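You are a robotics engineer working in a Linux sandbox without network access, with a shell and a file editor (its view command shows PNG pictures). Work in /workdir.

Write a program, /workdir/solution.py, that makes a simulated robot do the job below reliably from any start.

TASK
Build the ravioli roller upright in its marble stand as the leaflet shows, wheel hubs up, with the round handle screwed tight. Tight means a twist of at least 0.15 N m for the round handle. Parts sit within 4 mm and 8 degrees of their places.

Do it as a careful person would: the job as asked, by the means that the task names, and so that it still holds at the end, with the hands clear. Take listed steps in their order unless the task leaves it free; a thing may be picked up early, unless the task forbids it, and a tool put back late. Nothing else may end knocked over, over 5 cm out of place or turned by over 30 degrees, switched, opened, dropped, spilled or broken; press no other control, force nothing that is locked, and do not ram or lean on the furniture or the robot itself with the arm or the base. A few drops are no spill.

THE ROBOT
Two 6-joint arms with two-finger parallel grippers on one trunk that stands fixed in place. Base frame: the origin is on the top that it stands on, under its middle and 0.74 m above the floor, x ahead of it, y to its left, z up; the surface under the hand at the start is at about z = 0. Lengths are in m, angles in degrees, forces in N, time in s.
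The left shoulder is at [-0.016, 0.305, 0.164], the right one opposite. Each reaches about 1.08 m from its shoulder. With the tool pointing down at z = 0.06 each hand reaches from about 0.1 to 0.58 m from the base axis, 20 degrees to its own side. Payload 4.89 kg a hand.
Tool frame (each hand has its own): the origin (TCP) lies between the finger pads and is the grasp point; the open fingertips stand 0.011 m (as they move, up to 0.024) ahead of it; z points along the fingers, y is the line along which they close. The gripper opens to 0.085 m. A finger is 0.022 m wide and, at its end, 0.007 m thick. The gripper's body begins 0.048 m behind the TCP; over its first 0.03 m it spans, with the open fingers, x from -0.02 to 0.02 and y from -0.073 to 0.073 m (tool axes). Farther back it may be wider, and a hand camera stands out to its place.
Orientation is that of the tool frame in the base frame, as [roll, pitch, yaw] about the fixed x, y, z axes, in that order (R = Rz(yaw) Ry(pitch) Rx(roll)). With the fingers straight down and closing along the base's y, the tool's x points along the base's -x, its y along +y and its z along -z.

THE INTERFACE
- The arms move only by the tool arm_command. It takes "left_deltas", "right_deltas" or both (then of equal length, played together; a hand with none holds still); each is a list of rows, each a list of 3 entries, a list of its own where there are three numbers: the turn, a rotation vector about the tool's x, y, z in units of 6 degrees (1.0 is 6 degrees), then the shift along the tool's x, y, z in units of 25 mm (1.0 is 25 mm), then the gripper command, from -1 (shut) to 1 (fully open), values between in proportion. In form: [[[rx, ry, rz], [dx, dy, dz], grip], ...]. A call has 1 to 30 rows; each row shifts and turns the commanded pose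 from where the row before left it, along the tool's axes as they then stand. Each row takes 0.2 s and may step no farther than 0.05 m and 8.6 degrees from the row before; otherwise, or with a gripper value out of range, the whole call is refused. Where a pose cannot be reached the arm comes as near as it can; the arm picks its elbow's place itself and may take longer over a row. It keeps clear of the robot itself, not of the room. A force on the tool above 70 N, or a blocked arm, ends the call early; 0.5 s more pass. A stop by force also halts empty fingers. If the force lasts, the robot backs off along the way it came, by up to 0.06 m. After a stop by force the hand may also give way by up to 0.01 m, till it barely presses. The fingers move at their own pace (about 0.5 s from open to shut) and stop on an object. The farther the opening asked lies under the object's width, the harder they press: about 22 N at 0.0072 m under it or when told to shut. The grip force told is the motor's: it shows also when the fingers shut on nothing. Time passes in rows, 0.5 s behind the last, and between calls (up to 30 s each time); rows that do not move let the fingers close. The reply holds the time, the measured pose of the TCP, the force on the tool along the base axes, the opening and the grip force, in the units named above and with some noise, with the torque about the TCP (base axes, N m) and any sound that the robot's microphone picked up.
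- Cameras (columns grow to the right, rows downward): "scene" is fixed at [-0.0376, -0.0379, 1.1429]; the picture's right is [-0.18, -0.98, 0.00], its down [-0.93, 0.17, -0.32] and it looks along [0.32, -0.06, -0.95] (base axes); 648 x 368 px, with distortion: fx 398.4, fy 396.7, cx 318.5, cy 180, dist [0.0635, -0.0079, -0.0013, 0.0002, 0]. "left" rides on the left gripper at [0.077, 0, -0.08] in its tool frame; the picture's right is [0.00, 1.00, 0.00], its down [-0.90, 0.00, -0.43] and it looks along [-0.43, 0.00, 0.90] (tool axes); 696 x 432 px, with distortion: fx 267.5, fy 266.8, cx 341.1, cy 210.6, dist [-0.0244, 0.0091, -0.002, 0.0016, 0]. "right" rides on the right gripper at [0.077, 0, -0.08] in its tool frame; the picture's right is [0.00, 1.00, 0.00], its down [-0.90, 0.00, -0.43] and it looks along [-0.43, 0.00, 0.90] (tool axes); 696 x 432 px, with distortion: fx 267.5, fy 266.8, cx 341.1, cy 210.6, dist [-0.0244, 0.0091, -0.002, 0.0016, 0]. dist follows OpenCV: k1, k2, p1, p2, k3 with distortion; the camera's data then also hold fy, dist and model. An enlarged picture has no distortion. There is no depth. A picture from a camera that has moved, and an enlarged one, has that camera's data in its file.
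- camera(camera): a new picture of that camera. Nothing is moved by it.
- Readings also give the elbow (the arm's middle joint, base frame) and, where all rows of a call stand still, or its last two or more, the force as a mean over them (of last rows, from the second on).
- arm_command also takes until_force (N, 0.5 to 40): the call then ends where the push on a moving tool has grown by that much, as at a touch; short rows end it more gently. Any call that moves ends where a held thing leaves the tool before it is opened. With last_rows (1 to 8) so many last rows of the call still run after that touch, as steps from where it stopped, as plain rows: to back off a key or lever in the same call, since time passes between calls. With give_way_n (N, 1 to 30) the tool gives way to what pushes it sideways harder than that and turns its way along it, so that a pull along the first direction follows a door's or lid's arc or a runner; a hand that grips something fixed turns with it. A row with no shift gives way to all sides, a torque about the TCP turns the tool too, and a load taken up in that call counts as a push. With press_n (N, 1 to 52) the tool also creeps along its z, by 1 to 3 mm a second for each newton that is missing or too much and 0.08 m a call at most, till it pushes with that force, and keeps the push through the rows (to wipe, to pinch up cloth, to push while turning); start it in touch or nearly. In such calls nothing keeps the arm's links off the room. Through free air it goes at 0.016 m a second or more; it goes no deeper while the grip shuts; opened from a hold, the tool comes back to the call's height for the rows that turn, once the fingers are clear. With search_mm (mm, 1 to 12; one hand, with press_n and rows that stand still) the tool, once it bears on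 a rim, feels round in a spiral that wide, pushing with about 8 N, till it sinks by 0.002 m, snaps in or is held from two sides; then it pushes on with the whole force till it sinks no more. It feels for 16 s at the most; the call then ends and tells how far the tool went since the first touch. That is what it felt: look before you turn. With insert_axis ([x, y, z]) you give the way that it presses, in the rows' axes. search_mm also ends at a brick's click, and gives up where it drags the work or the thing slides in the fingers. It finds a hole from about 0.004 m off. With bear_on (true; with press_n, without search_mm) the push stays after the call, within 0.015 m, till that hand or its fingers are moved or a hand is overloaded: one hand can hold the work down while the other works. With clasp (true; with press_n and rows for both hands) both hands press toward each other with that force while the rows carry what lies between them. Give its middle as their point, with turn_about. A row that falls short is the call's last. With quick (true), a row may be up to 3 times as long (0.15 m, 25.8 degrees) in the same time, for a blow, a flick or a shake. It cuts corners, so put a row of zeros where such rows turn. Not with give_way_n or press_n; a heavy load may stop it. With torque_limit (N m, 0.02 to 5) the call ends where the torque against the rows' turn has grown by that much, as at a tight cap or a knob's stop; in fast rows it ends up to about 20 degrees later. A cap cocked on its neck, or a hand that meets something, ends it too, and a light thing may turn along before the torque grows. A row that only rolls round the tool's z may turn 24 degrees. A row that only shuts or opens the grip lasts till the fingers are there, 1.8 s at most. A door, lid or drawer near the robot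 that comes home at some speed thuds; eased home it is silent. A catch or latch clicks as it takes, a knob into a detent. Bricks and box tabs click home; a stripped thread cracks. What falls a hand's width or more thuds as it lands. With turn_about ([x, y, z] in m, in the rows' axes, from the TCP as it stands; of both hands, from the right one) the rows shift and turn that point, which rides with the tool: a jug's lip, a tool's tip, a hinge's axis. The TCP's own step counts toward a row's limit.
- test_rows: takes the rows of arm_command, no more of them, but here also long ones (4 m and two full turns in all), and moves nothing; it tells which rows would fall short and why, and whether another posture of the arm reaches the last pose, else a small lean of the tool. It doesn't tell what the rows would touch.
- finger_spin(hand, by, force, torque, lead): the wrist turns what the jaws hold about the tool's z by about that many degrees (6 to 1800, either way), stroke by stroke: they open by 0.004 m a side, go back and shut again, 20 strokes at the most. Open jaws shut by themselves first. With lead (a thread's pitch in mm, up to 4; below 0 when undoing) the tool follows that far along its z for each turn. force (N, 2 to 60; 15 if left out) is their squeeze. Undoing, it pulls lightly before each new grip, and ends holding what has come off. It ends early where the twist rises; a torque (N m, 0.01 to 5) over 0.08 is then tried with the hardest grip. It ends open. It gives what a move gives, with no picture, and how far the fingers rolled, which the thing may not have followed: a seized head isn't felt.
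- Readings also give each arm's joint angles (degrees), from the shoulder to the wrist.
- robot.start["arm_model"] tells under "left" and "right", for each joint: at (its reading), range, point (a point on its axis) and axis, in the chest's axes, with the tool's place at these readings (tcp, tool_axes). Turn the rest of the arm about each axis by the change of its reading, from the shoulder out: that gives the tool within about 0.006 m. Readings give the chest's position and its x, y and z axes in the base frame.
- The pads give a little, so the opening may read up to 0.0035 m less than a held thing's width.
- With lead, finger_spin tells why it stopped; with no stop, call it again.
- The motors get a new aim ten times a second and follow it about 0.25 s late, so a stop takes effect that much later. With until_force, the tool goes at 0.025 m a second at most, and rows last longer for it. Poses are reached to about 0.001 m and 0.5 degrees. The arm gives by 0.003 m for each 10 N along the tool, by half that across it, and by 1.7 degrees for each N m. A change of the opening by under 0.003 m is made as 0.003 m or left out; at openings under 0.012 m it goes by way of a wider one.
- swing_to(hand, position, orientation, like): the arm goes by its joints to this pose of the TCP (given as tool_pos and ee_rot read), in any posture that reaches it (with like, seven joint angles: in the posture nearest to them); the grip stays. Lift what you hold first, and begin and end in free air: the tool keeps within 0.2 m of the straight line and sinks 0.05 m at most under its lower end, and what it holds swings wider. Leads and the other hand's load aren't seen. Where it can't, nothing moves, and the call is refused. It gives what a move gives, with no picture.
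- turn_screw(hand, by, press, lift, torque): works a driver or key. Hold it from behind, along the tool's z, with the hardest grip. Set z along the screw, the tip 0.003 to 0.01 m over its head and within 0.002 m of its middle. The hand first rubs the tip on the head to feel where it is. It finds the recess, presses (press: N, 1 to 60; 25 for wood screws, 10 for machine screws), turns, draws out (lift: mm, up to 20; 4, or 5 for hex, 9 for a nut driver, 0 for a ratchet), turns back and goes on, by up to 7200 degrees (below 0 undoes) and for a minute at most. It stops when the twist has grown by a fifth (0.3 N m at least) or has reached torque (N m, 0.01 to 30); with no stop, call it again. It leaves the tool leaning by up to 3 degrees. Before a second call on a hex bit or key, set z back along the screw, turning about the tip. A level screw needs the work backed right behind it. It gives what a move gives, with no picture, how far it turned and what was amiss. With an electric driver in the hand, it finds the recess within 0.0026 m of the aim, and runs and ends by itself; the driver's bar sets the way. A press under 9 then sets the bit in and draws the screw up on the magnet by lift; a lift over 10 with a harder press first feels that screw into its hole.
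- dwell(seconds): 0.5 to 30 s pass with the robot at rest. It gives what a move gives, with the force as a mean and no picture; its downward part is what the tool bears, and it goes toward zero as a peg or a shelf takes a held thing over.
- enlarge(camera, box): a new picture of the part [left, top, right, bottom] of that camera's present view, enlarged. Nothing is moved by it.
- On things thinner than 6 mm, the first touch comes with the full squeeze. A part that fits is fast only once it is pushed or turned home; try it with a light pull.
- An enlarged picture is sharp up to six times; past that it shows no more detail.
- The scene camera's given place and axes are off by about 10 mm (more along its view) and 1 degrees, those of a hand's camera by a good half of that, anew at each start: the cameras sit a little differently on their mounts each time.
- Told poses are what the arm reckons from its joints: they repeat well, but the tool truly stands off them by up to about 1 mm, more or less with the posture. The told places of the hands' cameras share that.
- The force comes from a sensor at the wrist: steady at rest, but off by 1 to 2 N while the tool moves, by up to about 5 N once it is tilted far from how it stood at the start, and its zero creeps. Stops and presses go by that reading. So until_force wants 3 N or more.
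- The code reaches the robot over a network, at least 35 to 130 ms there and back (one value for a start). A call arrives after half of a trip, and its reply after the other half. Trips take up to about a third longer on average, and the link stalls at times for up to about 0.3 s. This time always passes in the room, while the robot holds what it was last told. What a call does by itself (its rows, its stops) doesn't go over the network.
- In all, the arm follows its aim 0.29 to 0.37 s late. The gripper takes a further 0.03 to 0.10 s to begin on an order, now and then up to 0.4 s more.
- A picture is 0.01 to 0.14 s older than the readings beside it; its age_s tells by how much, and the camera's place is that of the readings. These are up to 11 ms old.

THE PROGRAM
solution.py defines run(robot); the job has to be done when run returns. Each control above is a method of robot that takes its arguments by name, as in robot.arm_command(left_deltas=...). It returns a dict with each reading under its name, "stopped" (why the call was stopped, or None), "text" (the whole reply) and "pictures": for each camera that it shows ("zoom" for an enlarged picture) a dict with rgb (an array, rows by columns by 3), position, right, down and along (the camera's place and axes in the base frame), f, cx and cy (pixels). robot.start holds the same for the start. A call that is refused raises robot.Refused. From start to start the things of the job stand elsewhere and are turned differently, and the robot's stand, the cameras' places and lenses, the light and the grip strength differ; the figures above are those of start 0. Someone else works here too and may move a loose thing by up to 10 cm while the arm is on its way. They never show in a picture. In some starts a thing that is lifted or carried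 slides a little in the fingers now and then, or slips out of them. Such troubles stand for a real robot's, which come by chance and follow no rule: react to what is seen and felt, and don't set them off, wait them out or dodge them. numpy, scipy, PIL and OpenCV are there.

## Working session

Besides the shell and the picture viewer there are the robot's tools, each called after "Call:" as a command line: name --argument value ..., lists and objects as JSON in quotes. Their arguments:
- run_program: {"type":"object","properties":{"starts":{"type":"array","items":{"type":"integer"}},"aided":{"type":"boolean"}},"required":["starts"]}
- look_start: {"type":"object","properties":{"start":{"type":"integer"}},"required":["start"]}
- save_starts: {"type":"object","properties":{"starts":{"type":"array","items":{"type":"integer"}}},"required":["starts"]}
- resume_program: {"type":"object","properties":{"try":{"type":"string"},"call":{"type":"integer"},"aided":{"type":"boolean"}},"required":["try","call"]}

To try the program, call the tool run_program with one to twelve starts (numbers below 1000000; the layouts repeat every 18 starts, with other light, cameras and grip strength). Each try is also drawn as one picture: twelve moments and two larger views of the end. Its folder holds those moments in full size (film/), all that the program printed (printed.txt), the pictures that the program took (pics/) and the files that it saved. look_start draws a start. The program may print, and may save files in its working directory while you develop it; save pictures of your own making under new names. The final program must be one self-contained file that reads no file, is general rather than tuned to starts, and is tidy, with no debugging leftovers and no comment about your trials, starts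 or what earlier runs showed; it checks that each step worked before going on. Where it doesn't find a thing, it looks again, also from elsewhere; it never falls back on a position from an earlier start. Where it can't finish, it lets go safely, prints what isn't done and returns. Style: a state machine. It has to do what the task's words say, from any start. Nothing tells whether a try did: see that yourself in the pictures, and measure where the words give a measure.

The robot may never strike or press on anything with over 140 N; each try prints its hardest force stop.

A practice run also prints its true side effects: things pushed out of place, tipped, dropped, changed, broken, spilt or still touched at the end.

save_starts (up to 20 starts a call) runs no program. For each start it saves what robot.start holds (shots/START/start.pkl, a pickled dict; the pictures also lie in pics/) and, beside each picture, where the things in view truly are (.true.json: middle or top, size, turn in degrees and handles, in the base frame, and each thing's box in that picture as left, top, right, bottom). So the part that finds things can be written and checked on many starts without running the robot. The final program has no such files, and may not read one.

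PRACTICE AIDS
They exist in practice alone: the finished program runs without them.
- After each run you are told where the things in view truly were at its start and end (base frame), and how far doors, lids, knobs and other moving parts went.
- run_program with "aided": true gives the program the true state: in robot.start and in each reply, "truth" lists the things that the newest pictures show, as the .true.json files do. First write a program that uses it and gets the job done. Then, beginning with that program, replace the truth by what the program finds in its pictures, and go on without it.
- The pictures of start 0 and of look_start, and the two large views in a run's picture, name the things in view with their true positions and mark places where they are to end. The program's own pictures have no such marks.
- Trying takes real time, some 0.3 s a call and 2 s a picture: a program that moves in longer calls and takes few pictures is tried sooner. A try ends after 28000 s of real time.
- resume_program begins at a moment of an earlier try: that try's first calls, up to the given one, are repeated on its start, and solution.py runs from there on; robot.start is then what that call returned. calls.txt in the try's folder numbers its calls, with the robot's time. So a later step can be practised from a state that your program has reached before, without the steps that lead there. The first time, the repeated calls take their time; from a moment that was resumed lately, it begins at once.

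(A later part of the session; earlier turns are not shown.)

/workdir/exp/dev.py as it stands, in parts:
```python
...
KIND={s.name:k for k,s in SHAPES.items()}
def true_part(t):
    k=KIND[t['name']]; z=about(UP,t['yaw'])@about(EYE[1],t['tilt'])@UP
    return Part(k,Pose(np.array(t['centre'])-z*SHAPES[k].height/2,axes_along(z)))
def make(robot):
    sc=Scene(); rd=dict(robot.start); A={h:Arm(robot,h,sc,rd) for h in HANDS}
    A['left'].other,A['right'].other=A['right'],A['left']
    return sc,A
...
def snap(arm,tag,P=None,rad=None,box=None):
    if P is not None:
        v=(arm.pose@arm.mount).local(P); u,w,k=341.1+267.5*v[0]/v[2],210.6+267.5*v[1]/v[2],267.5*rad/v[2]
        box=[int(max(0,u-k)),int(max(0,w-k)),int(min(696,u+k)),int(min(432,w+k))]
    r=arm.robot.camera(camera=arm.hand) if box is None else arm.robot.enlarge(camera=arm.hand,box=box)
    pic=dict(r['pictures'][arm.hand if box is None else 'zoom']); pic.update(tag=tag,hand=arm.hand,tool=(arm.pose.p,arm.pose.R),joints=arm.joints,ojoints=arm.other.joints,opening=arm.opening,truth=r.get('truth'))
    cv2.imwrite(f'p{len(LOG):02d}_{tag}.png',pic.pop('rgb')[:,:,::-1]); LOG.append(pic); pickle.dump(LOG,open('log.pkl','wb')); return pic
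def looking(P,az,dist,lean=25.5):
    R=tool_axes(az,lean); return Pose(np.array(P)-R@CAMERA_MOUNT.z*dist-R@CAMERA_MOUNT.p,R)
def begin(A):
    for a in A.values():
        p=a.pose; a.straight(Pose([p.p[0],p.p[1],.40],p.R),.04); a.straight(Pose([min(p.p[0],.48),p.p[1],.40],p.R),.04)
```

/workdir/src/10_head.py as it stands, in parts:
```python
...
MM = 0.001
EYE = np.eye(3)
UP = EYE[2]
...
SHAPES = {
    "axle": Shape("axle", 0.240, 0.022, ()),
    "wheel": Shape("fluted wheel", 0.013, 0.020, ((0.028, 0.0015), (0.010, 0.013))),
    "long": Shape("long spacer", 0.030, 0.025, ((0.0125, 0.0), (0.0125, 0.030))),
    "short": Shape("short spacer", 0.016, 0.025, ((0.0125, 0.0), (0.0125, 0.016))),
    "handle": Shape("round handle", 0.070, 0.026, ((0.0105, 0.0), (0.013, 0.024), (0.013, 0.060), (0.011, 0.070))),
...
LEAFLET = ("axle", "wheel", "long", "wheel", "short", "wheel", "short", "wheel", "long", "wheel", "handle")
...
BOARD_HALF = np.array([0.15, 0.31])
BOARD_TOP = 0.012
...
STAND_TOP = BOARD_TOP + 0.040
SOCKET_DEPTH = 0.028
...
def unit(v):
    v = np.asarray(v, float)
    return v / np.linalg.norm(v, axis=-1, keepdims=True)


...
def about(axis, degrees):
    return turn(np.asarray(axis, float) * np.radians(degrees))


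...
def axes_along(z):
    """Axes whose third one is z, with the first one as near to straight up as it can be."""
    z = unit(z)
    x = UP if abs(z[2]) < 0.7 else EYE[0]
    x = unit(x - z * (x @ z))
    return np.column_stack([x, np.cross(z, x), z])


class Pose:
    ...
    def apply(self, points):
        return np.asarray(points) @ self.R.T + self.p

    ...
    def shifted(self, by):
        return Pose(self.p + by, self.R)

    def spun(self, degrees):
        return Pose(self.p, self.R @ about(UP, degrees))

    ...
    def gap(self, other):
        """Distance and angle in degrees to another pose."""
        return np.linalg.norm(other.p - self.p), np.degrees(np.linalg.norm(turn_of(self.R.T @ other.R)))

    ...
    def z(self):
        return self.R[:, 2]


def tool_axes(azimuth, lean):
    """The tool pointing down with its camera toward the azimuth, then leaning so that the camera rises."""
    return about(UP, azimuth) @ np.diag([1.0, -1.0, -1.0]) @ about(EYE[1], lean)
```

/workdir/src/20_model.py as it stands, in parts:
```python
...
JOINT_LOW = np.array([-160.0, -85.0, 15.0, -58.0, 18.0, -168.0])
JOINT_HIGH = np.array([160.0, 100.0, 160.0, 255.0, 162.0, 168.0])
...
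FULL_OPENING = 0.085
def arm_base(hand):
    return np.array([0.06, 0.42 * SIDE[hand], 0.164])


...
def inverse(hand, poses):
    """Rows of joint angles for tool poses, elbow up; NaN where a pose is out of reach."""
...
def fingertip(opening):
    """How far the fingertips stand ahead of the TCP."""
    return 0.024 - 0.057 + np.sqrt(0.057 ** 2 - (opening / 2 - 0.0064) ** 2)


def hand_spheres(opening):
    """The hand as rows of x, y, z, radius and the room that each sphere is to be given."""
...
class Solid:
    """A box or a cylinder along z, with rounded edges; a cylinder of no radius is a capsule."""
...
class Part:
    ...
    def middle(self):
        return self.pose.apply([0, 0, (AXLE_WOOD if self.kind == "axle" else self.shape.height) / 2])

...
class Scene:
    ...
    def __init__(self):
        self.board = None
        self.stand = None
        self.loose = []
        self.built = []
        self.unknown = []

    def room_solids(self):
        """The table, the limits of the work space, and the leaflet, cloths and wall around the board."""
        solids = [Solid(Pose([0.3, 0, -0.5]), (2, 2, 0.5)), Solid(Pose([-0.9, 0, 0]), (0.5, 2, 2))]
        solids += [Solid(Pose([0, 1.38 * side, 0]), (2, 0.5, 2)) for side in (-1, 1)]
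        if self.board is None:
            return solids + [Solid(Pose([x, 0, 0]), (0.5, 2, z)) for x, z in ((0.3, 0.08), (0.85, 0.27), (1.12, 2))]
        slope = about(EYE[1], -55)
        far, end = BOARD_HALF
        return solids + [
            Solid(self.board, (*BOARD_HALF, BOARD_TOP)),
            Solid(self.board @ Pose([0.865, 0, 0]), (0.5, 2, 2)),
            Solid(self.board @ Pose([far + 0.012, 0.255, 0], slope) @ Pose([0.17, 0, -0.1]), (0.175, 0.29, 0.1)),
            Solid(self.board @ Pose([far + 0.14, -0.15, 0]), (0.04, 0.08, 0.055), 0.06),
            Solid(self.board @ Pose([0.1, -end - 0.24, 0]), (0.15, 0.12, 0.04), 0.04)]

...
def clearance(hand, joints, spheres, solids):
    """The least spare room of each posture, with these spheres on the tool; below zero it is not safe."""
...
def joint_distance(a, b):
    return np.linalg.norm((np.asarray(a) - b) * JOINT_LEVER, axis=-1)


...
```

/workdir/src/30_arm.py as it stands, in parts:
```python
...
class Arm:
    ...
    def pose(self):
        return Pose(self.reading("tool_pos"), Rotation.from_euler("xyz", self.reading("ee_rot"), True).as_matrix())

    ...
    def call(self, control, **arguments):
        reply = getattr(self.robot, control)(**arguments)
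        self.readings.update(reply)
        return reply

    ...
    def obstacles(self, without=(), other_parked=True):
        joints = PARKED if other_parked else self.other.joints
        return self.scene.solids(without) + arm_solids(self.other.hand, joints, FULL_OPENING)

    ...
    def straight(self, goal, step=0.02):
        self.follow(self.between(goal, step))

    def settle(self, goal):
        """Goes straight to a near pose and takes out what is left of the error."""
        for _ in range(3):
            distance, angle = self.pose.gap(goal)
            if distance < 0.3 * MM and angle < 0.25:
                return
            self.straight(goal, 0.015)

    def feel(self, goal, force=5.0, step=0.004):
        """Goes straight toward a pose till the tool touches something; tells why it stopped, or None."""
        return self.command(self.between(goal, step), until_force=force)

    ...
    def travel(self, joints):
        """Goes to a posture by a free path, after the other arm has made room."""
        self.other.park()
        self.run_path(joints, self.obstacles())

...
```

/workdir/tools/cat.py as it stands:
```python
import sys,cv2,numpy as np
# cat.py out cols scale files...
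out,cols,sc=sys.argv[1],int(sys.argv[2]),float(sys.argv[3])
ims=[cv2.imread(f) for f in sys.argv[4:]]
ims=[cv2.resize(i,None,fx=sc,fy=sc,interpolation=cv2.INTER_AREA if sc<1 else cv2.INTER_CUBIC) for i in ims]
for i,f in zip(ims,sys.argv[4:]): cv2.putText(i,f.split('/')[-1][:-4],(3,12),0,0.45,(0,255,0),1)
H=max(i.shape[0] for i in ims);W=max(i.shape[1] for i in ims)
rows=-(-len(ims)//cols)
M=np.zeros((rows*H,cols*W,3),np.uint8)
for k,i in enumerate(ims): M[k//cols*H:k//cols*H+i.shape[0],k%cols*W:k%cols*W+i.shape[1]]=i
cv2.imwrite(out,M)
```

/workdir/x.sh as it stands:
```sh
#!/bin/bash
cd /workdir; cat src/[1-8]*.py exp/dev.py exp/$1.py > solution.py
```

View /workdir/v/a.png

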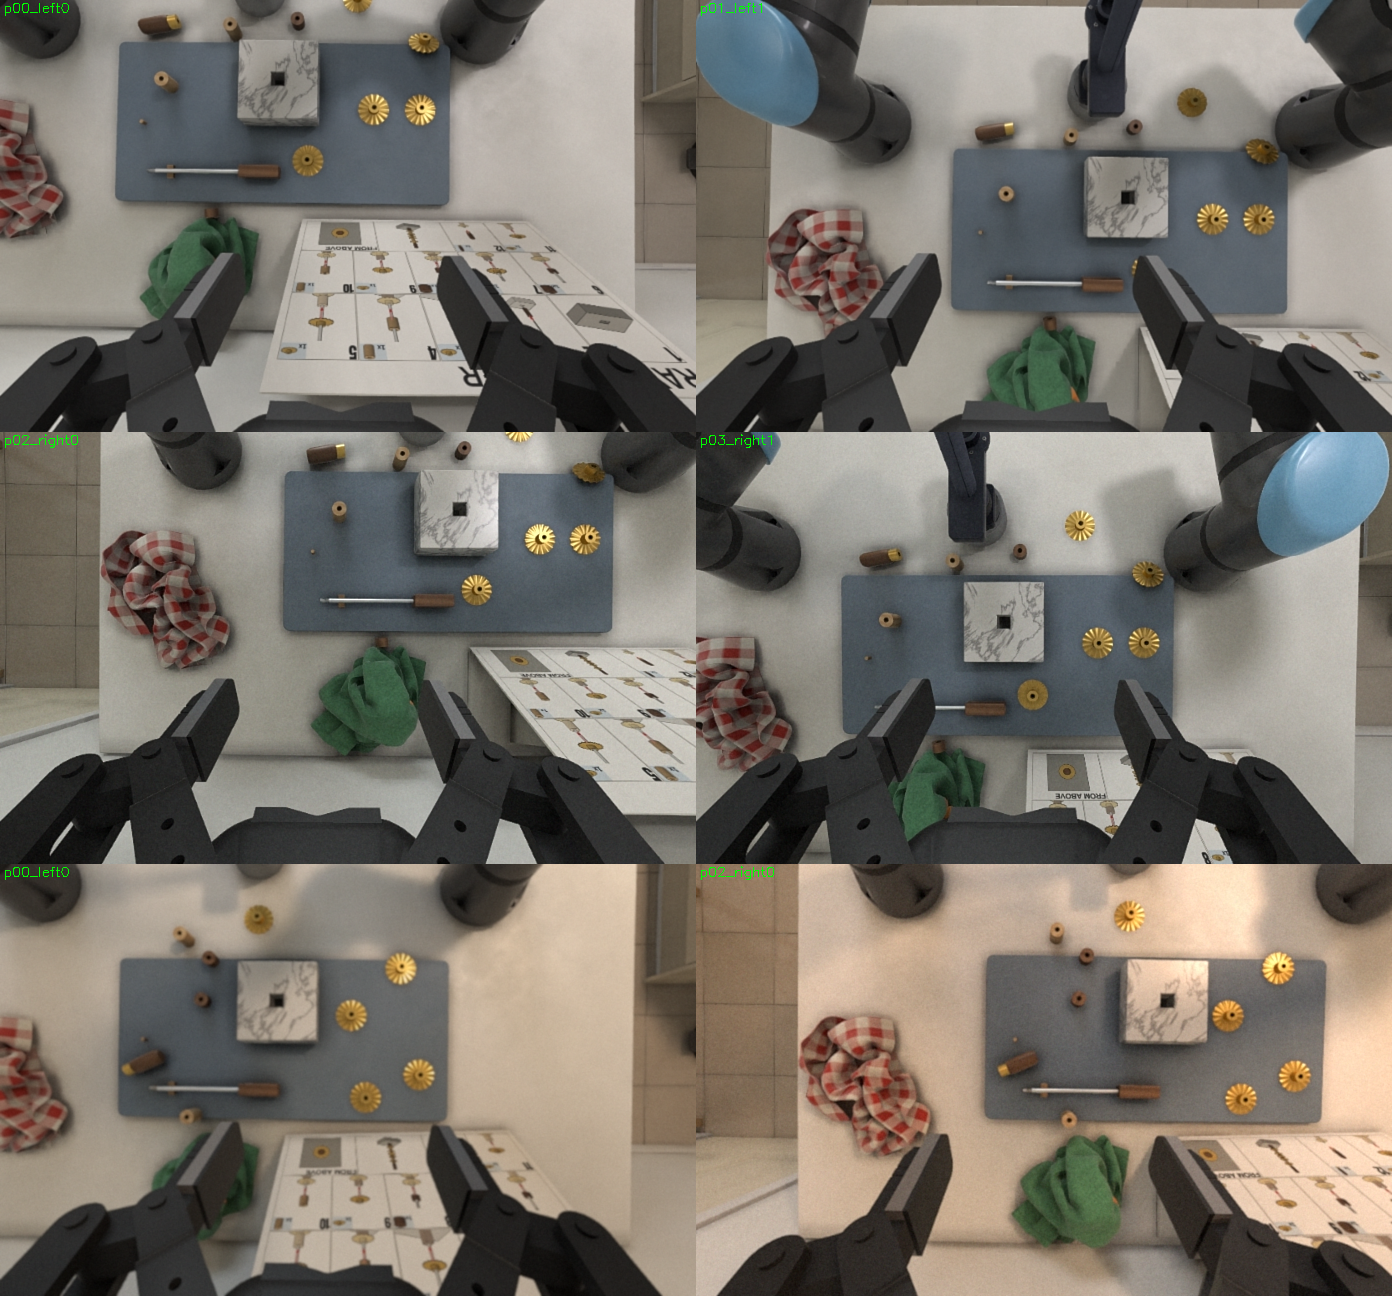

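```bash
cd /workdir; cat > src/40_grasp.py <<'E'
# ---------------------------------------------------------------- choosing grips

Grip = namedtuple("Grip", "lean in_hand width")     # in_hand: the part's pose in the tool frame
Pick = namedtuple("Pick", "arm part grip tool way_in joints cost")
Place = namedtuple("Place", "target way_in way_out joints cost")

THREADING_LEAN = 53.0
FINGER_PLAY = 0.012
APPROACH = 0.06
AZIMUTHS = np.arange(0, 360, 15)


def make_grip(lean, x, back, height, width):
    """The part's axis, at that height, crosses the pads at x and so far back from their tips."""
    R = tool_axes(0, lean).T
    return Grip(lean, Pose(np.array([x, 0, fingertip(width) - back]) - height * R[:, 2], R), width)


def standing_grip(kind, lean):
    """From above: the more the hand leans, the nearer to their low corner the pads take the part."""
    corner = {"wheel": 0.005, "short": 0.0028, "long": 0.006, "handle": 0.040}[kind]
    x = -0.0095 * np.clip(lean / 45, -1, 1)
    return make_grip(lean, x, 0, corner + (0.011 - abs(x)) * abs(np.sin(np.radians(lean))), SHAPES[kind].width)


def lying_grip(lean, height, width, depth):
    """Across a lying part, with the fingertips reaching that deep under its axis."""
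    slant = np.radians(lean - 90)
    return make_grip(lean, 0, (depth - 0.011 * abs(np.sin(slant))) / np.cos(slant), height, width)


def is_lying(part):
    return abs(part.pose.z[2]) < 0.6


def grips_for(part, leans):
    if part.kind == "axle":
        return [lying_grip(lean, height, width, 0.008) for height, width in ((0.057, 0.022), (0.095, 0.008))
                for lean in leans]
    if is_lying(part) and part.kind != "wheel":
        height = 0.040 if part.kind == "handle" else part.shape.height / 2
        return [lying_grip(lean, height, part.shape.width, 0.0095) for lean in leans]
    return [standing_grip(part.kind, lean) for lean in leans]


def like_poses(part):
    """All the poses in which the part would lie just as it does."""
    poses = [part.pose]
    if part.kind in ("long", "short"):
        poses.append(part.pose @ Pose([0, 0, part.shape.height], about(EYE[0], 180)))
    if is_lying(part):
        spins = (0,) if part.kind == "axle" else (0, -12, 12, -25, 25)
        return [Pose(pose.p, axes_along(pose.z)).spun(180 + spin) for pose in poses for spin in spins]
    upright = max(poses, key=lambda pose: pose.z[2])
    return [upright.spun(azimuth) for azimuth in AZIMUTHS]


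def posture_cost(joints):
    """Prefers postures that are far from the joints' limits."""
    spare = np.minimum(joints - JOINT_LOW, JOINT_HIGH - joints)
    return (np.clip(1 - spare / 35, 0, 1) ** 2).sum(-1) + np.abs(joints[..., 5]) / 400


def check_strokes(hand, strokes, spheres, solids):
    """For lists of tool poses of equal length: their joints and each list's least room."""
    joints = inverse(hand, [pose for stroke in strokes for pose in stroke]).reshape(len(strokes), -1, 6)
    whole = np.nan_to_num(np.abs(np.diff(joints, axis=1)), nan=360).max((1, 2)) < 45
    room = np.full(len(strokes), -1.0)
    if whole.any():
        room[whole] = clearance(hand, joints[whole].reshape(-1, 6), spheres, solids).reshape(whole.sum(), -1).min(1)
    return joints, room


def find_picks(arms, part, grips, without=()):
    """The ways to take a part where it is, the best first."""
    picks = []
    for arm, (rank, grip) in itertools.product(arms, enumerate(grips)):
        solids = arm.obstacles(without=(part, *without))
        tools = [pose @ grip.in_hand.inverse() for pose in like_poses(part)]
        options = [(tool, way) for tool in tools for way in (UP, unit(0.4 * UP - tool.z))]
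        strokes = [[tool.shifted(way * APPROACH * t) for t in (0, 0.15, 0.4, 0.7, 1)] for tool, way in options]
        joints, room = check_strokes(arm.hand, strokes, hand_spheres(grip.width + FINGER_PLAY), solids)
        for k in np.nonzero(room > 0.5 * MM)[0]:
            tool, way = options[k]
            above = solids + part.solids()
            if clearance(arm.hand, joints[k, -1], hand_spheres(FULL_OPENING), above)[0] < 0.003:
                continue
            others = [solid for solid in solids if solid not in arm.scene.floors]
            spare = clearance(arm.hand, joints[k, 0], hand_spheres(grip.width + FINGER_PLAY), others)[0]
            cost = (posture_cost(joints[k, 0]) + 3 * max(1 - spare / 0.015, 0) ** 2 + 0.5 * rank
                    + 4 * abs(tool.R[2, 1]) + (1 - way[2]) + np.linalg.norm(tool.p - arm_base(arm.hand)))
            picks.append(Pick(arm, part, grip, tool, way, joints[k, -1], cost))
    return sorted(picks, key=lambda pick: pick.cost)


def find_places(arm, part, grip, targets, rise, near=None, without=()):
    """The ways to bring a part straight down to one of these poses and to get clear, the best first."""
    solids = arm.obstacles(without=(part, *without))
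    tools = [target @ grip.in_hand.inverse() for target in targets]
    ways = [unit(0.3 * UP - tool.z) for tool in tools]
    strokes = [[tool.shifted(UP * rise * t) for t in (1, 0.75, 0.5, 0.25, 0)]
               + [tool.shifted(way * APPROACH * t) for t in (0.5, 1)] for tool, way in zip(tools, ways)]
    joints, room = check_strokes(arm.hand, strokes, hand_spheres(grip.width + FINGER_PLAY), solids)
    others = [solid for solid in solids if solid not in arm.scene.floors]
    places = []
    for k in np.nonzero(room > 0.5 * MM)[0]:
        spare = clearance(arm.hand, joints[k, [0, 4, 6]], hand_spheres(grip.width + FINGER_PLAY), others).min()
        cost = posture_cost(joints[k]).max() + 3 * max(1 - spare / 0.02, 0) ** 2
        if near is not None:
            cost += joint_distance(joints[k, 0], near) / 100
        places.append(Place(targets[k], UP * rise, ways[k] * APPROACH, joints[k, 0], cost))
    return sorted(places, key=lambda place: place.cost)


E
python - <<'E'
s=open('/workdir/src/20_model.py').read()
s=s.replace('''        self.unknown = []

    def room_solids(self):
        """The table, the limits of the work space, and the leaflet, cloths and wall around the board."""
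        solids = [Solid(Pose([0.3, 0, -0.5]), (2, 2, 0.5)), Solid(Pose([-0.9, 0, 0]), (0.5, 2, 2))]
''','''        self.unknown = []
        self.floors = [Solid(Pose([0.3, 0, -0.5]), (2, 2, 0.5))]

    def set_board(self, pose):
        self.board = pose
        self.floors[1:] = [Solid(pose, (*BOARD_HALF, BOARD_TOP))]

    def room_solids(self):
        """The table, the limits of the work space, and the leaflet, cloths and wall around the board."""
        solids = self.floors + [Solid(Pose([-0.9, 0, 0]), (0.5, 2, 2))]
''').replace('''            Solid(self.board, (*BOARD_HALF, BOARD_TOP)),
''','')
open('/workdir/src/20_model.py','w').write(s)
E
cat > tools/feas.py <<'E'
import sys,json,glob
exec(''.join(open(f).read() for f in sorted(glob.glob('/workdir/src/[1-8]*.py')))+open('/workdir/exp/dev.py').read())
class R0: start={}
def layout(s):
    T={}
    for c in ('scene','left','right'):
        for t in json.load(open(f'/workdir/shots/{s}/pics/000_{c}.true.json'))['things']: T[(t['name'],tuple(t['centre']))]=t
    T=list(T.values())
    if s==11: T.append(dict(name='fluted wheel',centre=[.101,.31,.018],yaw=-24,tilt=24))
    return T
def load(T,robot=R0):
    sc,A=make(robot)
    ax=[t for t in T if t['name']=='axle'][0]; b=[t for t in T if 'board' in t['name']]
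    sc.set_board(Pose([*b[0]['centre'][:2],0]) if b else Pose([ax['centre'][0]-.095,ax['centre'][1]+.12,0]))
    st=[t for t in T if 'stand' in t['name']][0]; sc.stand=Pose([*st['centre'][:2],0],about(UP,st['yaw']))
    sc.loose=[true_part(t) for t in T if t['name'] in KIND]
    return sc,A
if __name__=='__main__':
  for s in range(18):
    sc,A=load(layout(s)); arms=list(A.values()); t0=time.time()
    ax=[p for p in sc.loose if p.kind=='axle'][0]
    pk=find_picks(arms,ax,grips_for(ax,(62,72,82)))
    seat=sc.stand.shifted(UP*(STAND_TOP-SOCKET_DEPTH))
    out=[f"{p.arm.hand[0]}{p.grip.lean:.0f}w{p.grip.width*1000:.0f}:{len(find_places(p.arm,ax,p.grip,[seat.spun(a) for a in (0,90,180,270)],.06))}" for p in pk if p.way_in[2]==1]
    print(s,'axle',*out)
    sc.loose.remove(ax); ax.pose=seat; sc.built.append(ax)
    w=Part('wheel',seat.shifted(UP*.07))
    print('   thread',[len(find_places(a,w,standing_grip('wheel',53),[w.pose.spun(z) for z in AZIMUTHS],.2,without=[ax])) for a in arms],end=' ')
    for p in sc.loose:
        leans=(0,) if p.kind=='handle' and not is_lying(p) else (53,)
        pk=find_picks(arms,p,grips_for(p,leans))
        if pk: print(f'{p.kind[0]}{len(pk)}/{pk[0].cost:.1f}',end=' ')
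        else:
            pk=find_picks(arms,p,grips_for(p,(90,70,110,125) if is_lying(p) else (0,20,-20,35)))
            print(f'[{p.kind}{p.middle.round(2)} {"lying" if is_lying(p) else ""} alt {len(pk)}]',end=' ')
    print(round(time.time()-t0,1))
E
python tools/feas.py
```

```text
0 axle r62w22:3 l62w22:3 r72w22:2 l72w22:2 r82w22:1 l82w22:0 r62w8:3 l62w8:3 r72w8:3 l72w8:2 r82w8:1 l82w8:0
   thread [17, 17] w4/0.7 l2/1.3 w42/0.4 s16/0.6 w55/0.5 s17/1.2 w42/0.6 l21/0.9 w44/0.6 1.8
1 axle l62w22:2 r62w22:3 r72w22:1 l72w22:1 r82w22:1 l82w22:1 l62w8:3 r62w8:3 l72w8:2 r72w8:3 l82w8:1 r82w8:1
   thread [20, 20] w12/0.8 l27/0.5 w33/0.3 s1/2.2 w42/0.4 [short[ 0.51 -0.1   0.01] lying alt 0] w40/0.3 l16/0.5 w24/0.5 h90/0.5 2.1
2 axle r62w22:2 l62w22:4 r72w22:1 l72w22:2 r82w22:1 l82w22:1 r72w8:2 l72w8:4 r62w8:2 l62w8:4 r82w8:1 l82w8:1
   thread [19, 19] w20/0.7 l5/0.7 w12/0.8 s16/0.6 w33/0.5 s13/1.0 w39/0.3 l33/0.5 w28/0.6 h2/0.9 1.7
3 axle r62w22:2 l62w22:2 r72w22:1 l72w22:1 r82w22:1 l82w22:1 r62w8:2 l62w8:2 r72w8:2 l72w8:2 r82w8:1 l82w8:1
   thread [17, 17] w6/0.6 l8/0.6 w5/1.0 s18/0.8 w47/0.5 s12/1.7 w41/0.3 l35/0.6 w27/0.7 [handle[ 0.22 -0.22  0.02] lying alt 10] 1.8
4 axle l62w22:4 r62w22:2 r72w22:1 l72w22:2 r82w22:1 l82w22:2 l62w8:4 r62w8:4 l72w8:4 r72w8:2 l82w8:2 r82w8:1
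   thread [22, 22] w18/0.5 l1/2.2 w32/0.3 s2/0.6 w45/0.4 s34/0.4 w41/0.4 l36/0.7 w31/0.6 h2/1.2 1.9
5 axle l62w22:3 r62w22:3 l72w22:2 r72w22:0 l82w22:2 r82w22:0 l62w8:4 r62w8:3 l72w8:4 r72w8:1 l82w8:2 r82w8:0
   thread [20, 21] l7/0.9 [wheel[0.19 0.36 0.01]  alt 53] s10/0.7 w18/0.4 s51/0.5 w32/0.3 l62/0.6 w24/0.5 h2/1.9 2.0
6 axle r62w22:3 l62w22:3 r72w22:2 l72w22:1 r82w22:2 l82w22:0 r62w8:4 l62w8:3 r72w8:4 l72w8:2 r82w8:2 l82w8:0
   thread [21, 20] w32/0.5 [long[ 0.18 -0.29  0.01] lying alt 0] s2/1.5 w34/0.6 s22/0.8 w61/0.4 l30/0.4 w37/0.6 [handle[ 0.32 -0.35  0.02] lying alt 14] 1.8
7 axle r62w22:2 l62w22:2 r72w22:1 l72w22:1 r82w22:1 l82w22:1 r62w8:2 l62w8:2 r72w8:2 l72w8:2 r82w8:1 l82w8:1
   thread [18, 18] w36/0.4 l2/1.1 w6/1.1 s23/0.4 w36/0.5 s38/0.5 w39/0.4 l40/0.6 w27/0.7 h2/1.2 2.0
8 axle l62w22:2 r72w22:1 r62w22:3 l72w22:1 r82w22:1 l82w22:1 l62w8:3 r62w8:3 l72w8:2 r72w8:3 l82w8:1 r82w8:1
   thread [20, 20] w9/1.0 l28/0.6 w35/0.3 s30/0.6 w31/0.4 s39/0.5 w36/0.5 l6/1.0 w22/0.6 h2/1.1 1.8
9 axle r62w22:3 r72w22:2 l62w22:3 l72w22:1 r82w22:2 l82w22:0 r62w8:4 l62w8:3 r72w8:4 l72w8:2 r82w8:2 l82w8:0
   thread [21, 20] w10/0.7 [long[ 0.18 -0.27  0.01] lying alt 0] w51/0.4 s13/0.5 w62/0.5 s11/1.5 w61/0.4 l24/0.4 w30/0.7 h92/0.7 2.3
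10 axle r62w22:3 l62w22:3 r72w22:2 l72w22:1 r82w22:1 l82w22:1 r62w8:3 l62w8:3 r72w8:2 l72w8:1 r82w8:1 l82w8:1
   thread [23, 22] w16/0.5 l39/0.4 w45/0.4 s16/0.4 w39/0.5 s20/0.8 w50/0.4 l28/0.7 w28/0.7 h2/2.2 2.0
11 axle l62w22:2 r62w22:2 l72w22:1 r72w22:1 l82w22:1 r82w22:1 l62w8:2 r62w8:2 l72w8:2 r72w8:2 l82w8:1 r82w8:1
   thread [16, 17] w17/0.4 [long[ 0.08 -0.04  0.02]  alt 1] s4/0.8 w37/0.3 [short[ 0.42 -0.08  0.01] lying alt 0] w31/0.3 l41/0.3 w30/0.5 h2/0.9 [wheel[0.1  0.31 0.02]  alt 22] 2.5
12 axle r62w22:2 l62w22:2 r72w22:1 l72w22:1 l82w22:1 r82w22:1 l62w8:2 r62w8:2 r72w8:2 l72w8:2 l82w8:1 r82w8:1
   thread [15, 15] w23/0.4 l33/0.4 w37/0.3 [short[ 0.08 -0.12  0.01] lying alt 0] w28/0.4 s24/0.5 w40/0.3 l16/0.9 w34/0.5 h6/1.6 1.9
13 axle r62w8:3 l62w8:3 r72w8:3 l72w8:2 r82w8:1 l82w8:0
   thread [17, 17] w28/0.5 w45/0.3 w55/0.5 s20/0.4 w44/0.5 l20/1.2 w42/0.6 h92/0.8 1.7
14 axle r62w22:2 l62w22:2 r72w22:1 l72w22:1 l82w22:1 r82w22:1 r62w8:2 l62w8:2 r72w8:2 l72w8:2 l82w8:1 r82w8:1
   thread [17, 16] w27/0.5 l15/0.6 w18/0.9 s24/0.4 w47/0.3 s16/1.1 w32/0.5 l39/0.3 w39/0.6 1.6
15 axle r62w8:2 l62w8:2 r72w8:2 l72w8:2 r82w8:1 l82w8:1 r72w22:1 r82w22:1 l72w22:1 l82w22:1
   thread [17, 17] w20/0.6 [long[ 0.14 -0.03  0.02]  alt 12] w31/0.3 s24/0.5 w44/0.5 s16/0.6 w41/0.3 l43/0.4 w36/0.6 h1/2.2 2.2
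16 axle r62w22:4 l62w22:3 r72w22:2 l72w22:1 r82w22:1 l82w22:1 r62w8:4 l62w8:3 r72w8:3 l72w8:2 r82w8:1 l82w8:1
   thread [21, 22] w26/0.3 l38/0.6 w32/0.5 [short[ 0.18 -0.06  0.01] lying alt 0] w25/0.5 s18/1.8 w46/0.4 l52/0.5 w32/1.2 h2/0.9 2.1
17 axle r62w22:2 l62w22:2 r72w22:1 l72w22:1 l82w22:1 r82w22:1 r62w8:2 l62w8:2 r72w8:2 l72w8:2 l82w8:1 r82w8:1
   thread [17, 16] l20/0.6 w46/0.4 s8/2.4 w35/0.5 l32/0.4 w36/0.5 [handle[ 0.29 -0.3   0.02] lying alt 14] 1.5
```

```bash
cd /workdir; python - <<'E'
s=open('exp/dev.py').read()
s=s.replace("    return Part(k,Pose(","    if k=='axle' and t['tilt']>45: z=-z\n    return Part(k,Pose(")
s+='''
def load(T,sc):
    ax=[t for t in T if t['name']=='axle'][0]; b=[t for t in T if 'board' in t['name']]
    sc.set_board(Pose([*b[0]['centre'][:2],0]))
    st=[t for t in T if 'stand' in t['name']][0]; sc.stand=Pose([*st['centre'][:2],0],about(UP,st['yaw']))
    sc.loose=[true_part(t) for t in T if t['name'] in KIND]
def say(a,tag,st=None):
    r=a.readings; print(tag,a.hand,'t',r['time_s'],'pos',r[a.hand+'_tool_pos'],'F',r[a.hand+'_wrist_force'],'T',r[a.hand+'_wrist_torque'],'open',r[a.hand+'_opening'],r[a.hand+'_finger_force'],st or '',[l for l in r['text'].split('\\n') if 'sound' in l or 'heard' in l or 'micro' in l])
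def tru(pic,kind,P):
    T=[t for t in pic['truth'] if KIND.get(t['name'])==kind]
    if T:
        t=min(T,key=lambda t:np.linalg.norm(np.array(t['centre'])-P)); print('   truth',kind,t['centre'],'tilt',t['tilt'],'yaw',t['yaw'],'diff',((np.array(t['centre'])-P)*1000).round(1)); return t
'''
open('exp/dev.py','w').write(s)
E
cat > exp/e4.py <<'E'
def take(pk):
    a=pk.arm; sc=a.scene
    a.grip(.085); a.travel(pk.joints); snap(a,'pre_'+pk.part.kind,pk.part.middle,.04)
    a.grip(pk.grip.width+FINGER_PLAY)
    a.settle(pk.tool.shifted(pk.way_in*.02)); st=a.feel(pk.tool); say(a,'down',st); print('   err',a.pose.gap(pk.tool))
    a.grip(0); say(a,'shut')
    a.held,a.in_hand=pk.part,pk.grip.in_hand; sc.loose.remove(pk.part)
    a.straight(pk.tool.shifted(pk.way_in*APPROACH),.012); say(a,'lift')
def mid(a): return (a.pose@a.in_hand).apply([0,0,a.held.shape.height/2])
def let_go(a,pl,w):
    a.grip(w+FINGER_PLAY); a.held=None; a.straight(a.pose.shifted(pl.way_out),.015)
def run(robot):
    sc,A=make(robot); begin(A); arms=list(A.values())
    a=A['left']; a.travel(inverse('left',[looking([.22,-.1,0],180,.5)])[0]); T=snap(a,'survey')['truth']; load(T,sc); print(len(sc.loose))
    ax=[p for p in sc.loose if p.kind=='axle'][0]
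    pk=find_picks(arms,ax,grips_for(ax,(62,72,82)))[0]; a=pk.arm; take(pk)
    seat=sc.stand.shifted(UP*(STAND_TOP-SOCKET_DEPTH))
    pl=find_places(a,ax,pk.grip,[seat.spun(z) for z in (0,90,180,270)],.06)[0]
    a.travel(pl.joints); tru(snap(a,'axle_held'),'axle',mid(a)); snap(a,'axle_held',ax.pose.p*0+(a.pose@a.in_hand).apply([0,0,.04]),.03)
    tool=pl.target@a.in_hand.inverse(); a.settle(tool.shifted(UP*.034)); st=a.feel(tool.shifted(-UP*.008),6); say(a,'axle in',st); print('foot',(a.pose@a.in_hand).p)
    let_go(a,pl,pk.grip.width); ax.pose=seat; sc.built.append(ax); tru(snap(a,'axle_in'),'axle',seat.apply([0,0,.12]))
    z=seat.p[2]+.07; tip=seat.apply([0,0,.24])
    for kind in LEAFLET[1:-1]:
        pk=min((pk for p in sc.loose if p.kind==kind and not is_lying(p) for pk in find_picks(arms,p,grips_for(p,(53,)))[:1]),key=lambda k:k.cost,default=None)
        if pk is None: print('no',kind); break
        a=pk.arm; take(pk); part=pk.part
        base=Pose([*tip[:2],z])
        pl=find_places(a,part,pk.grip,[base.spun(s) for s in AZIMUTHS],tip[2]+.025-z,near=pk.joints,without=[ax])[0]
        a.travel(pl.joints); tru(snap(a,'held_'+kind,mid(a),.032),kind,mid(a))
        tool=pl.target@a.in_hand.inverse(); h=tool.shifted(pl.way_in); cam=(h@a.mount).p
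        a.settle(h.shifted((tip-cam)*[1,1,0]*1.2)); snap(a,'tip',tip,.015)
        a.settle(tool.shifted(UP*(tip[2]+.004-z))); st=a.feel(tool.shifted(-UP*.005),5,.007); say(a,'thread',st); print('foot',(a.pose@a.in_hand).p,'want',z)
        foot=(a.pose@a.in_hand).p
        if foot[2]>z+.02: snap(a,'stuck'); return
        let_go(a,pl,pk.grip.width); part.pose=base; sc.built.append(part); tru(snap(a,'on_'+kind),kind,part.middle); z+=part.shape.height
    part=[p for p in sc.loose if p.kind=='handle'][0]
    pk=find_picks(arms,part,grips_for(part,(0,)))[0]; a=pk.arm; take(pk)
    base=Pose(tip); pl=find_places(a,part,pk.grip,[base.spun(s) for s in AZIMUTHS],.025,without=[ax])[0]
    a.travel(pl.joints); tru(snap(a,'held_handle',mid(a),.04),'handle',mid(a))
    tool=pl.target@a.in_hand.inverse(); a.settle(tool.shifted(UP*.004)); st=a.feel(tool.shifted(-UP*.01),4,.002); say(a,'handle',st); print('foot',(a.pose@a.in_hand).p)
    for k in range(4):
        r=a.call('finger_spin',hand=a.hand,by=1440,force=25,torque=.25,lead=1.25); print(r['text']); tru(snap(a,'spin'),'handle',mid(a))
        if r['stopped']: break
    a.asked_opening=.04; let_go(a,pl,.04); snap(a,'end')
E
./x.sh e4
```

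```text
(no output)
```

Call:
run_program --starts '[13]' --aided true

```text
start 13: the program crashed; ended at 27 s after 18 calls; force stops 0; side effects: none; picture: runs/007_start13/film.png
truly, at the start (base frame, m): marble stand middle [0.245, -0.1, 0.032], turned -90.0 degrees; axle middle [0.4, -0.22, 0.023], turned 83.0 degrees; fluted wheel middle [0.205, 0.025, 0.019], turned -90.0 degrees; fluted wheel middle [0.188, 0.154, 0.019], turned 133.0 degrees; fluted wheel middle [0.281, 0.068, 0.019], turned -56.0 degrees; short spacer middle [0.362, -0.271, 0.02], turned -88.0 degrees; fluted wheel middle [0.374, 0.131, 0.019], turned -65.0 degrees; long spacer middle [0.344, -0.116, 0.027], turned 81.0 degrees; fluted wheel middle [0.375, 0.018, 0.019], turned 168.0 degrees; round handle middle [0.31, -0.355, 0.047], turned -90.0 degrees; ravioli roller leaflet middle [0.58, 0.15, 0.133], turned -90.0 degrees; green t-shirt middle [0.583, -0.241, 0.032], its own corners (two of the hem, then the upper outer ends) [[0.504, -0.245, 0.001], [0.576, -0.237, 0.001], [0.632, -0.339, 0.001], [0.528, -0.164, 0.001]], the middle of its top edge [0.667, -0.263, 0.005], 21% lying open; ravioli roller board middle [0.305, -0.1, 0.012], turned -90.0 degrees; red tea towel middle [0.41, -0.623, 0.02], its own corners [[0.519, -0.547, 0.001], [0.466, -0.646, 0.001], [0.463, -0.658, 0.013], [0.323, -0.585, 0.006]], 22% lying open
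truly, at the end (base frame, m): marble stand middle [0.245, -0.1, 0.032], turned -90.0 degrees; axle middle [0.409, -0.22, 0.023], turned 83.0 degrees; fluted wheel middle [0.205, 0.025, 0.019], turned -90.0 degrees; long spacer middle [0.125, -0.06, 0.015], turned 0.0 degrees; fluted wheel middle [0.188, 0.154, 0.019], turned 134.0 degrees; short spacer middle [0.217, -0.25, 0.02], turned -175.0 degrees; fluted wheel middle [0.281, 0.068, 0.019], turned -56.0 degrees; short spacer middle [0.362, -0.271, 0.02], turned -87.0 degrees; fluted wheel middle [0.374, 0.131, 0.019], turned -65.0 degrees; long spacer middle [0.344, -0.116, 0.027], turned 81.0 degrees; fluted wheel middle [0.375, 0.018, 0.019], turned 168.0 degrees; round handle middle [0.31, -0.355, 0.047], turned -90.0 degrees; ravioli roller board middle [0.305, -0.1, 0.012], turned -90.0 degrees; green t-shirt middle [0.583, -0.241, 0.032], its own corners (two of the hem, then the upper outer ends) [[0.504, -0.245, 0.001], [0.576, -0.237, 0.001], [0.632, -0.339, 0.001], [0.528, -0.164, 0.001]], the middle of its top edge [0.667, -0.263, 0.005], 21% lying open; ravioli roller leaflet middle [0.58, 0.15, 0.133], turned -90.0 degrees
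11
down right t 25.2 pos [0.4071, -0.1673, 0.0594] F [0.7, 0.0, 2.4] T [-0.14, 0.16, 0.06] open 0.0346 0.2 stopped in row 3 (right hand): the force on the tool changed by as much as was asked; the commanded pose now lies on the row's line, as far along as the tool got []
   err (np.float64(0.01822059582772351), np.float64(0.2714099136400372))
shut right t 26.4 pos [0.4069, -0.1675, 0.0601] F [0.5, 0.0, 3.8] T [-0.11, 0.18, 0.05] open 0.0 24.7  []
Traceback (most recent call last):
  File "solution.py", line 722, in run
    pk=find_picks(arms,ax,grips_for(ax,(62,72,82)))[0]; a=pk.arm; take(pk)
                                                                  ~~~~^^^^
  File "solution.py", line 714, in take
    a.straight(pk.tool.shifted(pk.way_in*APPROACH),.012); say(a,'lift')
    ~~~~~~~~~~^^^^^^^^^^^^^^^^^^^^^^^^^^^^^^^^^^^^^^^^^^
  File "solution.py", line 508, in straight
    self.follow(self.between(goal, step))
    ~~~~~~~~~~~^^^^^^^^^^^^^^^^^^^^^^^^^^
  File "solution.py", line 499, in follow
    raise Setback(f"the {self.hand} arm did not get where it was sent ({stopped})")
<run_path>.Setback: the right arm did not get where it was sent (stopped in row 3 (right hand): the held thing left the tool; the commanded pose is now the measured one)
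```

View /workdir/runs/007_start13/p00_survey.png

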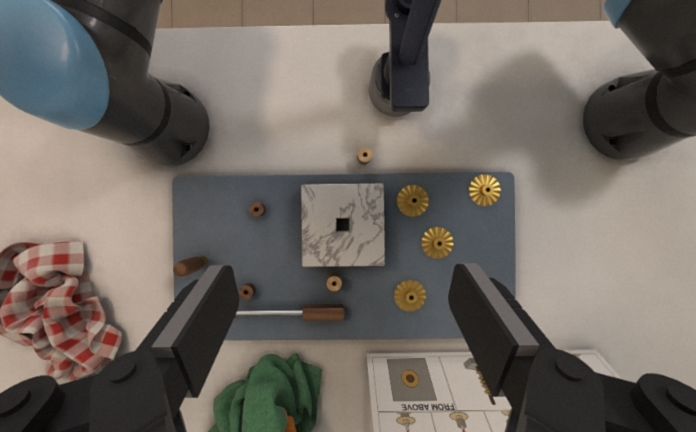

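```bash
cd /workdir; sed -i "s/if k=='axle' and t\['tilt'\]>45: z=-z/if k=='axle' and t['tilt']>45: z=-EYE[1]/" exp/dev.py; ./x.sh e4
```

```text
(no output)
```

Call:
run_program --starts '[13]' --aided true

```text
start 13: the program ran to its end; ended at 79 s after 54 calls; force stops 0; side effects: rr wheel1 is still touched; picture: runs/008_start13/film.png
truly, at the start (base frame, m): marble stand middle [0.245, -0.1, 0.032], turned -90.0 degrees; axle middle [0.4, -0.22, 0.023], turned 83.0 degrees; fluted wheel middle [0.205, 0.025, 0.019], turned -90.0 degrees; fluted wheel middle [0.188, 0.154, 0.019], turned 133.0 degrees; fluted wheel middle [0.281, 0.068, 0.019], turned -56.0 degrees; short spacer middle [0.362, -0.271, 0.02], turned -88.0 degrees; fluted wheel middle [0.374, 0.131, 0.019], turned -65.0 degrees; long spacer middle [0.344, -0.116, 0.027], turned 81.0 degrees; fluted wheel middle [0.375, 0.018, 0.019], turned 168.0 degrees; round handle middle [0.31, -0.355, 0.047], turned -90.0 degrees; ravioli roller leaflet middle [0.58, 0.15, 0.133], turned -90.0 degrees; green t-shirt middle [0.583, -0.241, 0.032], its own corners (two of the hem, then the upper outer ends) [[0.504, -0.245, 0.001], [0.576, -0.237, 0.001], [0.632, -0.339, 0.001], [0.528, -0.164, 0.001]], the middle of its top edge [0.667, -0.263, 0.005], 21% lying open; ravioli roller board middle [0.305, -0.1, 0.012], turned -90.0 degrees; red tea towel middle [0.41, -0.623, 0.02], its own corners [[0.519, -0.547, 0.001], [0.466, -0.646, 0.001], [0.463, -0.658, 0.013], [0.323, -0.585, 0.006]], 22% lying open
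truly, at the end (base frame, m): marble stand middle [0.245, -0.1, 0.032], turned -90.0 degrees; axle middle [0.245, -0.1, 0.144], turned 180.0 degrees; fluted wheel middle [0.205, 0.025, 0.019], turned -90.0 degrees; long spacer middle [0.125, -0.06, 0.015], turned 0.0 degrees; fluted wheel middle [0.245, -0.101, 0.254], turned 177.0 degrees; short spacer middle [0.217, -0.25, 0.02], turned -175.0 degrees; fluted wheel middle [0.281, 0.068, 0.019], turned -56.0 degrees; short spacer middle [0.362, -0.271, 0.02], turned -88.0 degrees; fluted wheel middle [0.374, 0.131, 0.019], turned -65.0 degrees; long spacer middle [0.344, -0.116, 0.027], turned 81.0 degrees; fluted wheel middle [0.375, 0.018, 0.019], turned 168.0 degrees; round handle middle [0.31, -0.355, 0.047], turned -90.0 degrees; ravioli roller board middle [0.305, -0.1, 0.012], turned -90.0 degrees; green t-shirt middle [0.583, -0.241, 0.032], its own corners (two of the hem, then the upper outer ends) [[0.504, -0.245, 0.001], [0.576, -0.237, 0.001], [0.632, -0.339, 0.001], [0.528, -0.164, 0.001]], the middle of its top edge [0.667, -0.263, 0.005], 21% lying open; ravioli roller leaflet middle [0.58, 0.15, 0.133], turned -90.0 degrees
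11
down right t 26.2 pos [0.3997, -0.1668, 0.0412] F [1.1, 0.3, 1.4] T [-0.17, 0.15, 0.09] open 0.0338 0.1  []
   err (np.float64(0.0003262152073393118), np.float64(0.43742917767049466))
shut right t 27.4 pos [0.3998, -0.1668, 0.0413] F [1.2, 0.3, 1.5] T [-0.11, 0.09, 0.07] open 0.022 34.8  []
lift right t 29.2 pos [0.4002, -0.1666, 0.1015] F [1.3, 0.6, -0.5] T [-0.13, 0.17, 0.06] open 0.022 34.3  []
   truth axle [0.245, -0.1, 0.205] tilt 0 yaw 180.0 diff [-0.6 -0.3 -0.1]
axle in right t 40.9 pos [0.263, -0.0998, 0.0911] F [4.1, 1.3, 3.9] T [-0.06, 0.07, 0.13] open 0.022 34.9 stopped in row 11 (right hand): the force on the tool changed by as much as was asked; the commanded pose now lies on the row's line, as far along as the tool got []
foot [ 0.24469312 -0.09991461  0.02445968]
   truth axle [0.245, -0.1, 0.144] tilt 0 yaw 180.0 diff [0. 0. 0.]
down left t 61.1 pos [0.1999, 0.1474, 0.0404] F [-1.1, 0.1, -0.4] T [0.04, -0.02, -0.06] open 0.0317 0.1  []
   err (np.float64(0.00042813395119427664), np.float64(0.3174200331773008))
shut left t 62.2 pos [0.1999, 0.1473, 0.0404] F [-1.2, 0.6, 0.7] T [0.04, -0.08, -0.04] open 0.0187 34.7  []
lift left t 64.2 pos [0.1998, 0.148, 0.1009] F [-1.3, 0.3, -1.2] T [0.05, -0.04, -0.05] open 0.0187 34.6  []
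   truth wheel [0.245, -0.101, 0.296] tilt 1 yaw 177.0 diff [-0.5 -1.2  0.4]
thread left t 78.9 pos [0.2585, -0.0969, 0.2757] F [-0.5, 0.3, -1.1] T [0.04, 0.1, 0.01] open 0.0187 35.2 stopped in row 5 (left hand): the force on the tool changed by as much as was asked; the commanded pose now lies on the row's line, as far along as the tool got []
foot [ 0.24588458 -0.10048742  0.24742568] want 0.09400000000000001
```

```bash
cd /workdir; cut -c1-230 $(ls -d runs/*start13 | tail -1)/printed.txt | head -90
```

```text
11
down right t 26.2 pos [0.3997, -0.1668, 0.0412] F [1.1, 0.3, 1.4] T [-0.17, 0.15, 0.09] open 0.0338 0.1  []
   err (np.float64(0.0003262152073393118), np.float64(0.43742917767049466))
shut right t 27.4 pos [0.3998, -0.1668, 0.0413] F [1.2, 0.3, 1.5] T [-0.11, 0.09, 0.07] open 0.022 34.8  []
lift right t 29.2 pos [0.4002, -0.1666, 0.1015] F [1.3, 0.6, -0.5] T [-0.13, 0.17, 0.06] open 0.022 34.3  []
   truth axle [0.245, -0.1, 0.205] tilt 0 yaw 180.0 diff [-0.6 -0.3 -0.1]
axle in right t 40.9 pos [0.263, -0.0998, 0.0911] F [4.1, 1.3, 3.9] T [-0.06, 0.07, 0.13] open 0.022 34.9 stopped in row 11 (right hand): the force on the tool changed by as much as was asked; the commanded pose now lies on the ro
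foot [ 0.24469312 -0.09991461  0.02445968]
   truth axle [0.245, -0.1, 0.144] tilt 0 yaw 180.0 diff [0. 0. 0.]
down left t 61.1 pos [0.1999, 0.1474, 0.0404] F [-1.1, 0.1, -0.4] T [0.04, -0.02, -0.06] open 0.0317 0.1  []
   err (np.float64(0.00042813395119427664), np.float64(0.3174200331773008))
shut left t 62.2 pos [0.1999, 0.1473, 0.0404] F [-1.2, 0.6, 0.7] T [0.04, -0.08, -0.04] open 0.0187 34.7  []
lift left t 64.2 pos [0.1998, 0.148, 0.1009] F [-1.3, 0.3, -1.2] T [0.05, -0.04, -0.05] open 0.0187 34.6  []
   truth wheel [0.245, -0.101, 0.296] tilt 1 yaw 177.0 diff [-0.5 -1.2  0.4]
thread left t 78.9 pos [0.2585, -0.0969, 0.2757] F [-0.5, 0.3, -1.1] T [0.04, 0.1, 0.01] open 0.0187 35.2 stopped in row 5 (left hand): the force on the tool changed by as much as was asked; the commanded pose now lies on the row'
foot [ 0.24588458 -0.10048742  0.24742568] want 0.09400000000000001
```

```bash
cd /workdir/runs/008_start13; ls p*.png; python ../../tools/cat.py ../../v/a.png 2 1 p0[1235678].png p0[1235678]_*.png 2>/dev/null || python ../../tools/cat.py ../../v/a.png 2 1 p0[235678]_*.png; tail -8 calls.txt
```

```text
p00_survey.png
p01_pre_axle.png
p02_axle_held.png
p03_axle_held.png
p04_axle_in.png
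p05_pre_wheel.png
p06_held_wheel.png
p07_tip.png
p08_stuck.png
47 72.5 s arm_command
48 73.5 s arm_command
49 73.7 s enlarge
50 75.1 s arm_command
51 76.1 s arm_command
52 77.0 s arm_command
53 78.9 s arm_command
54 79.1 s camera
```

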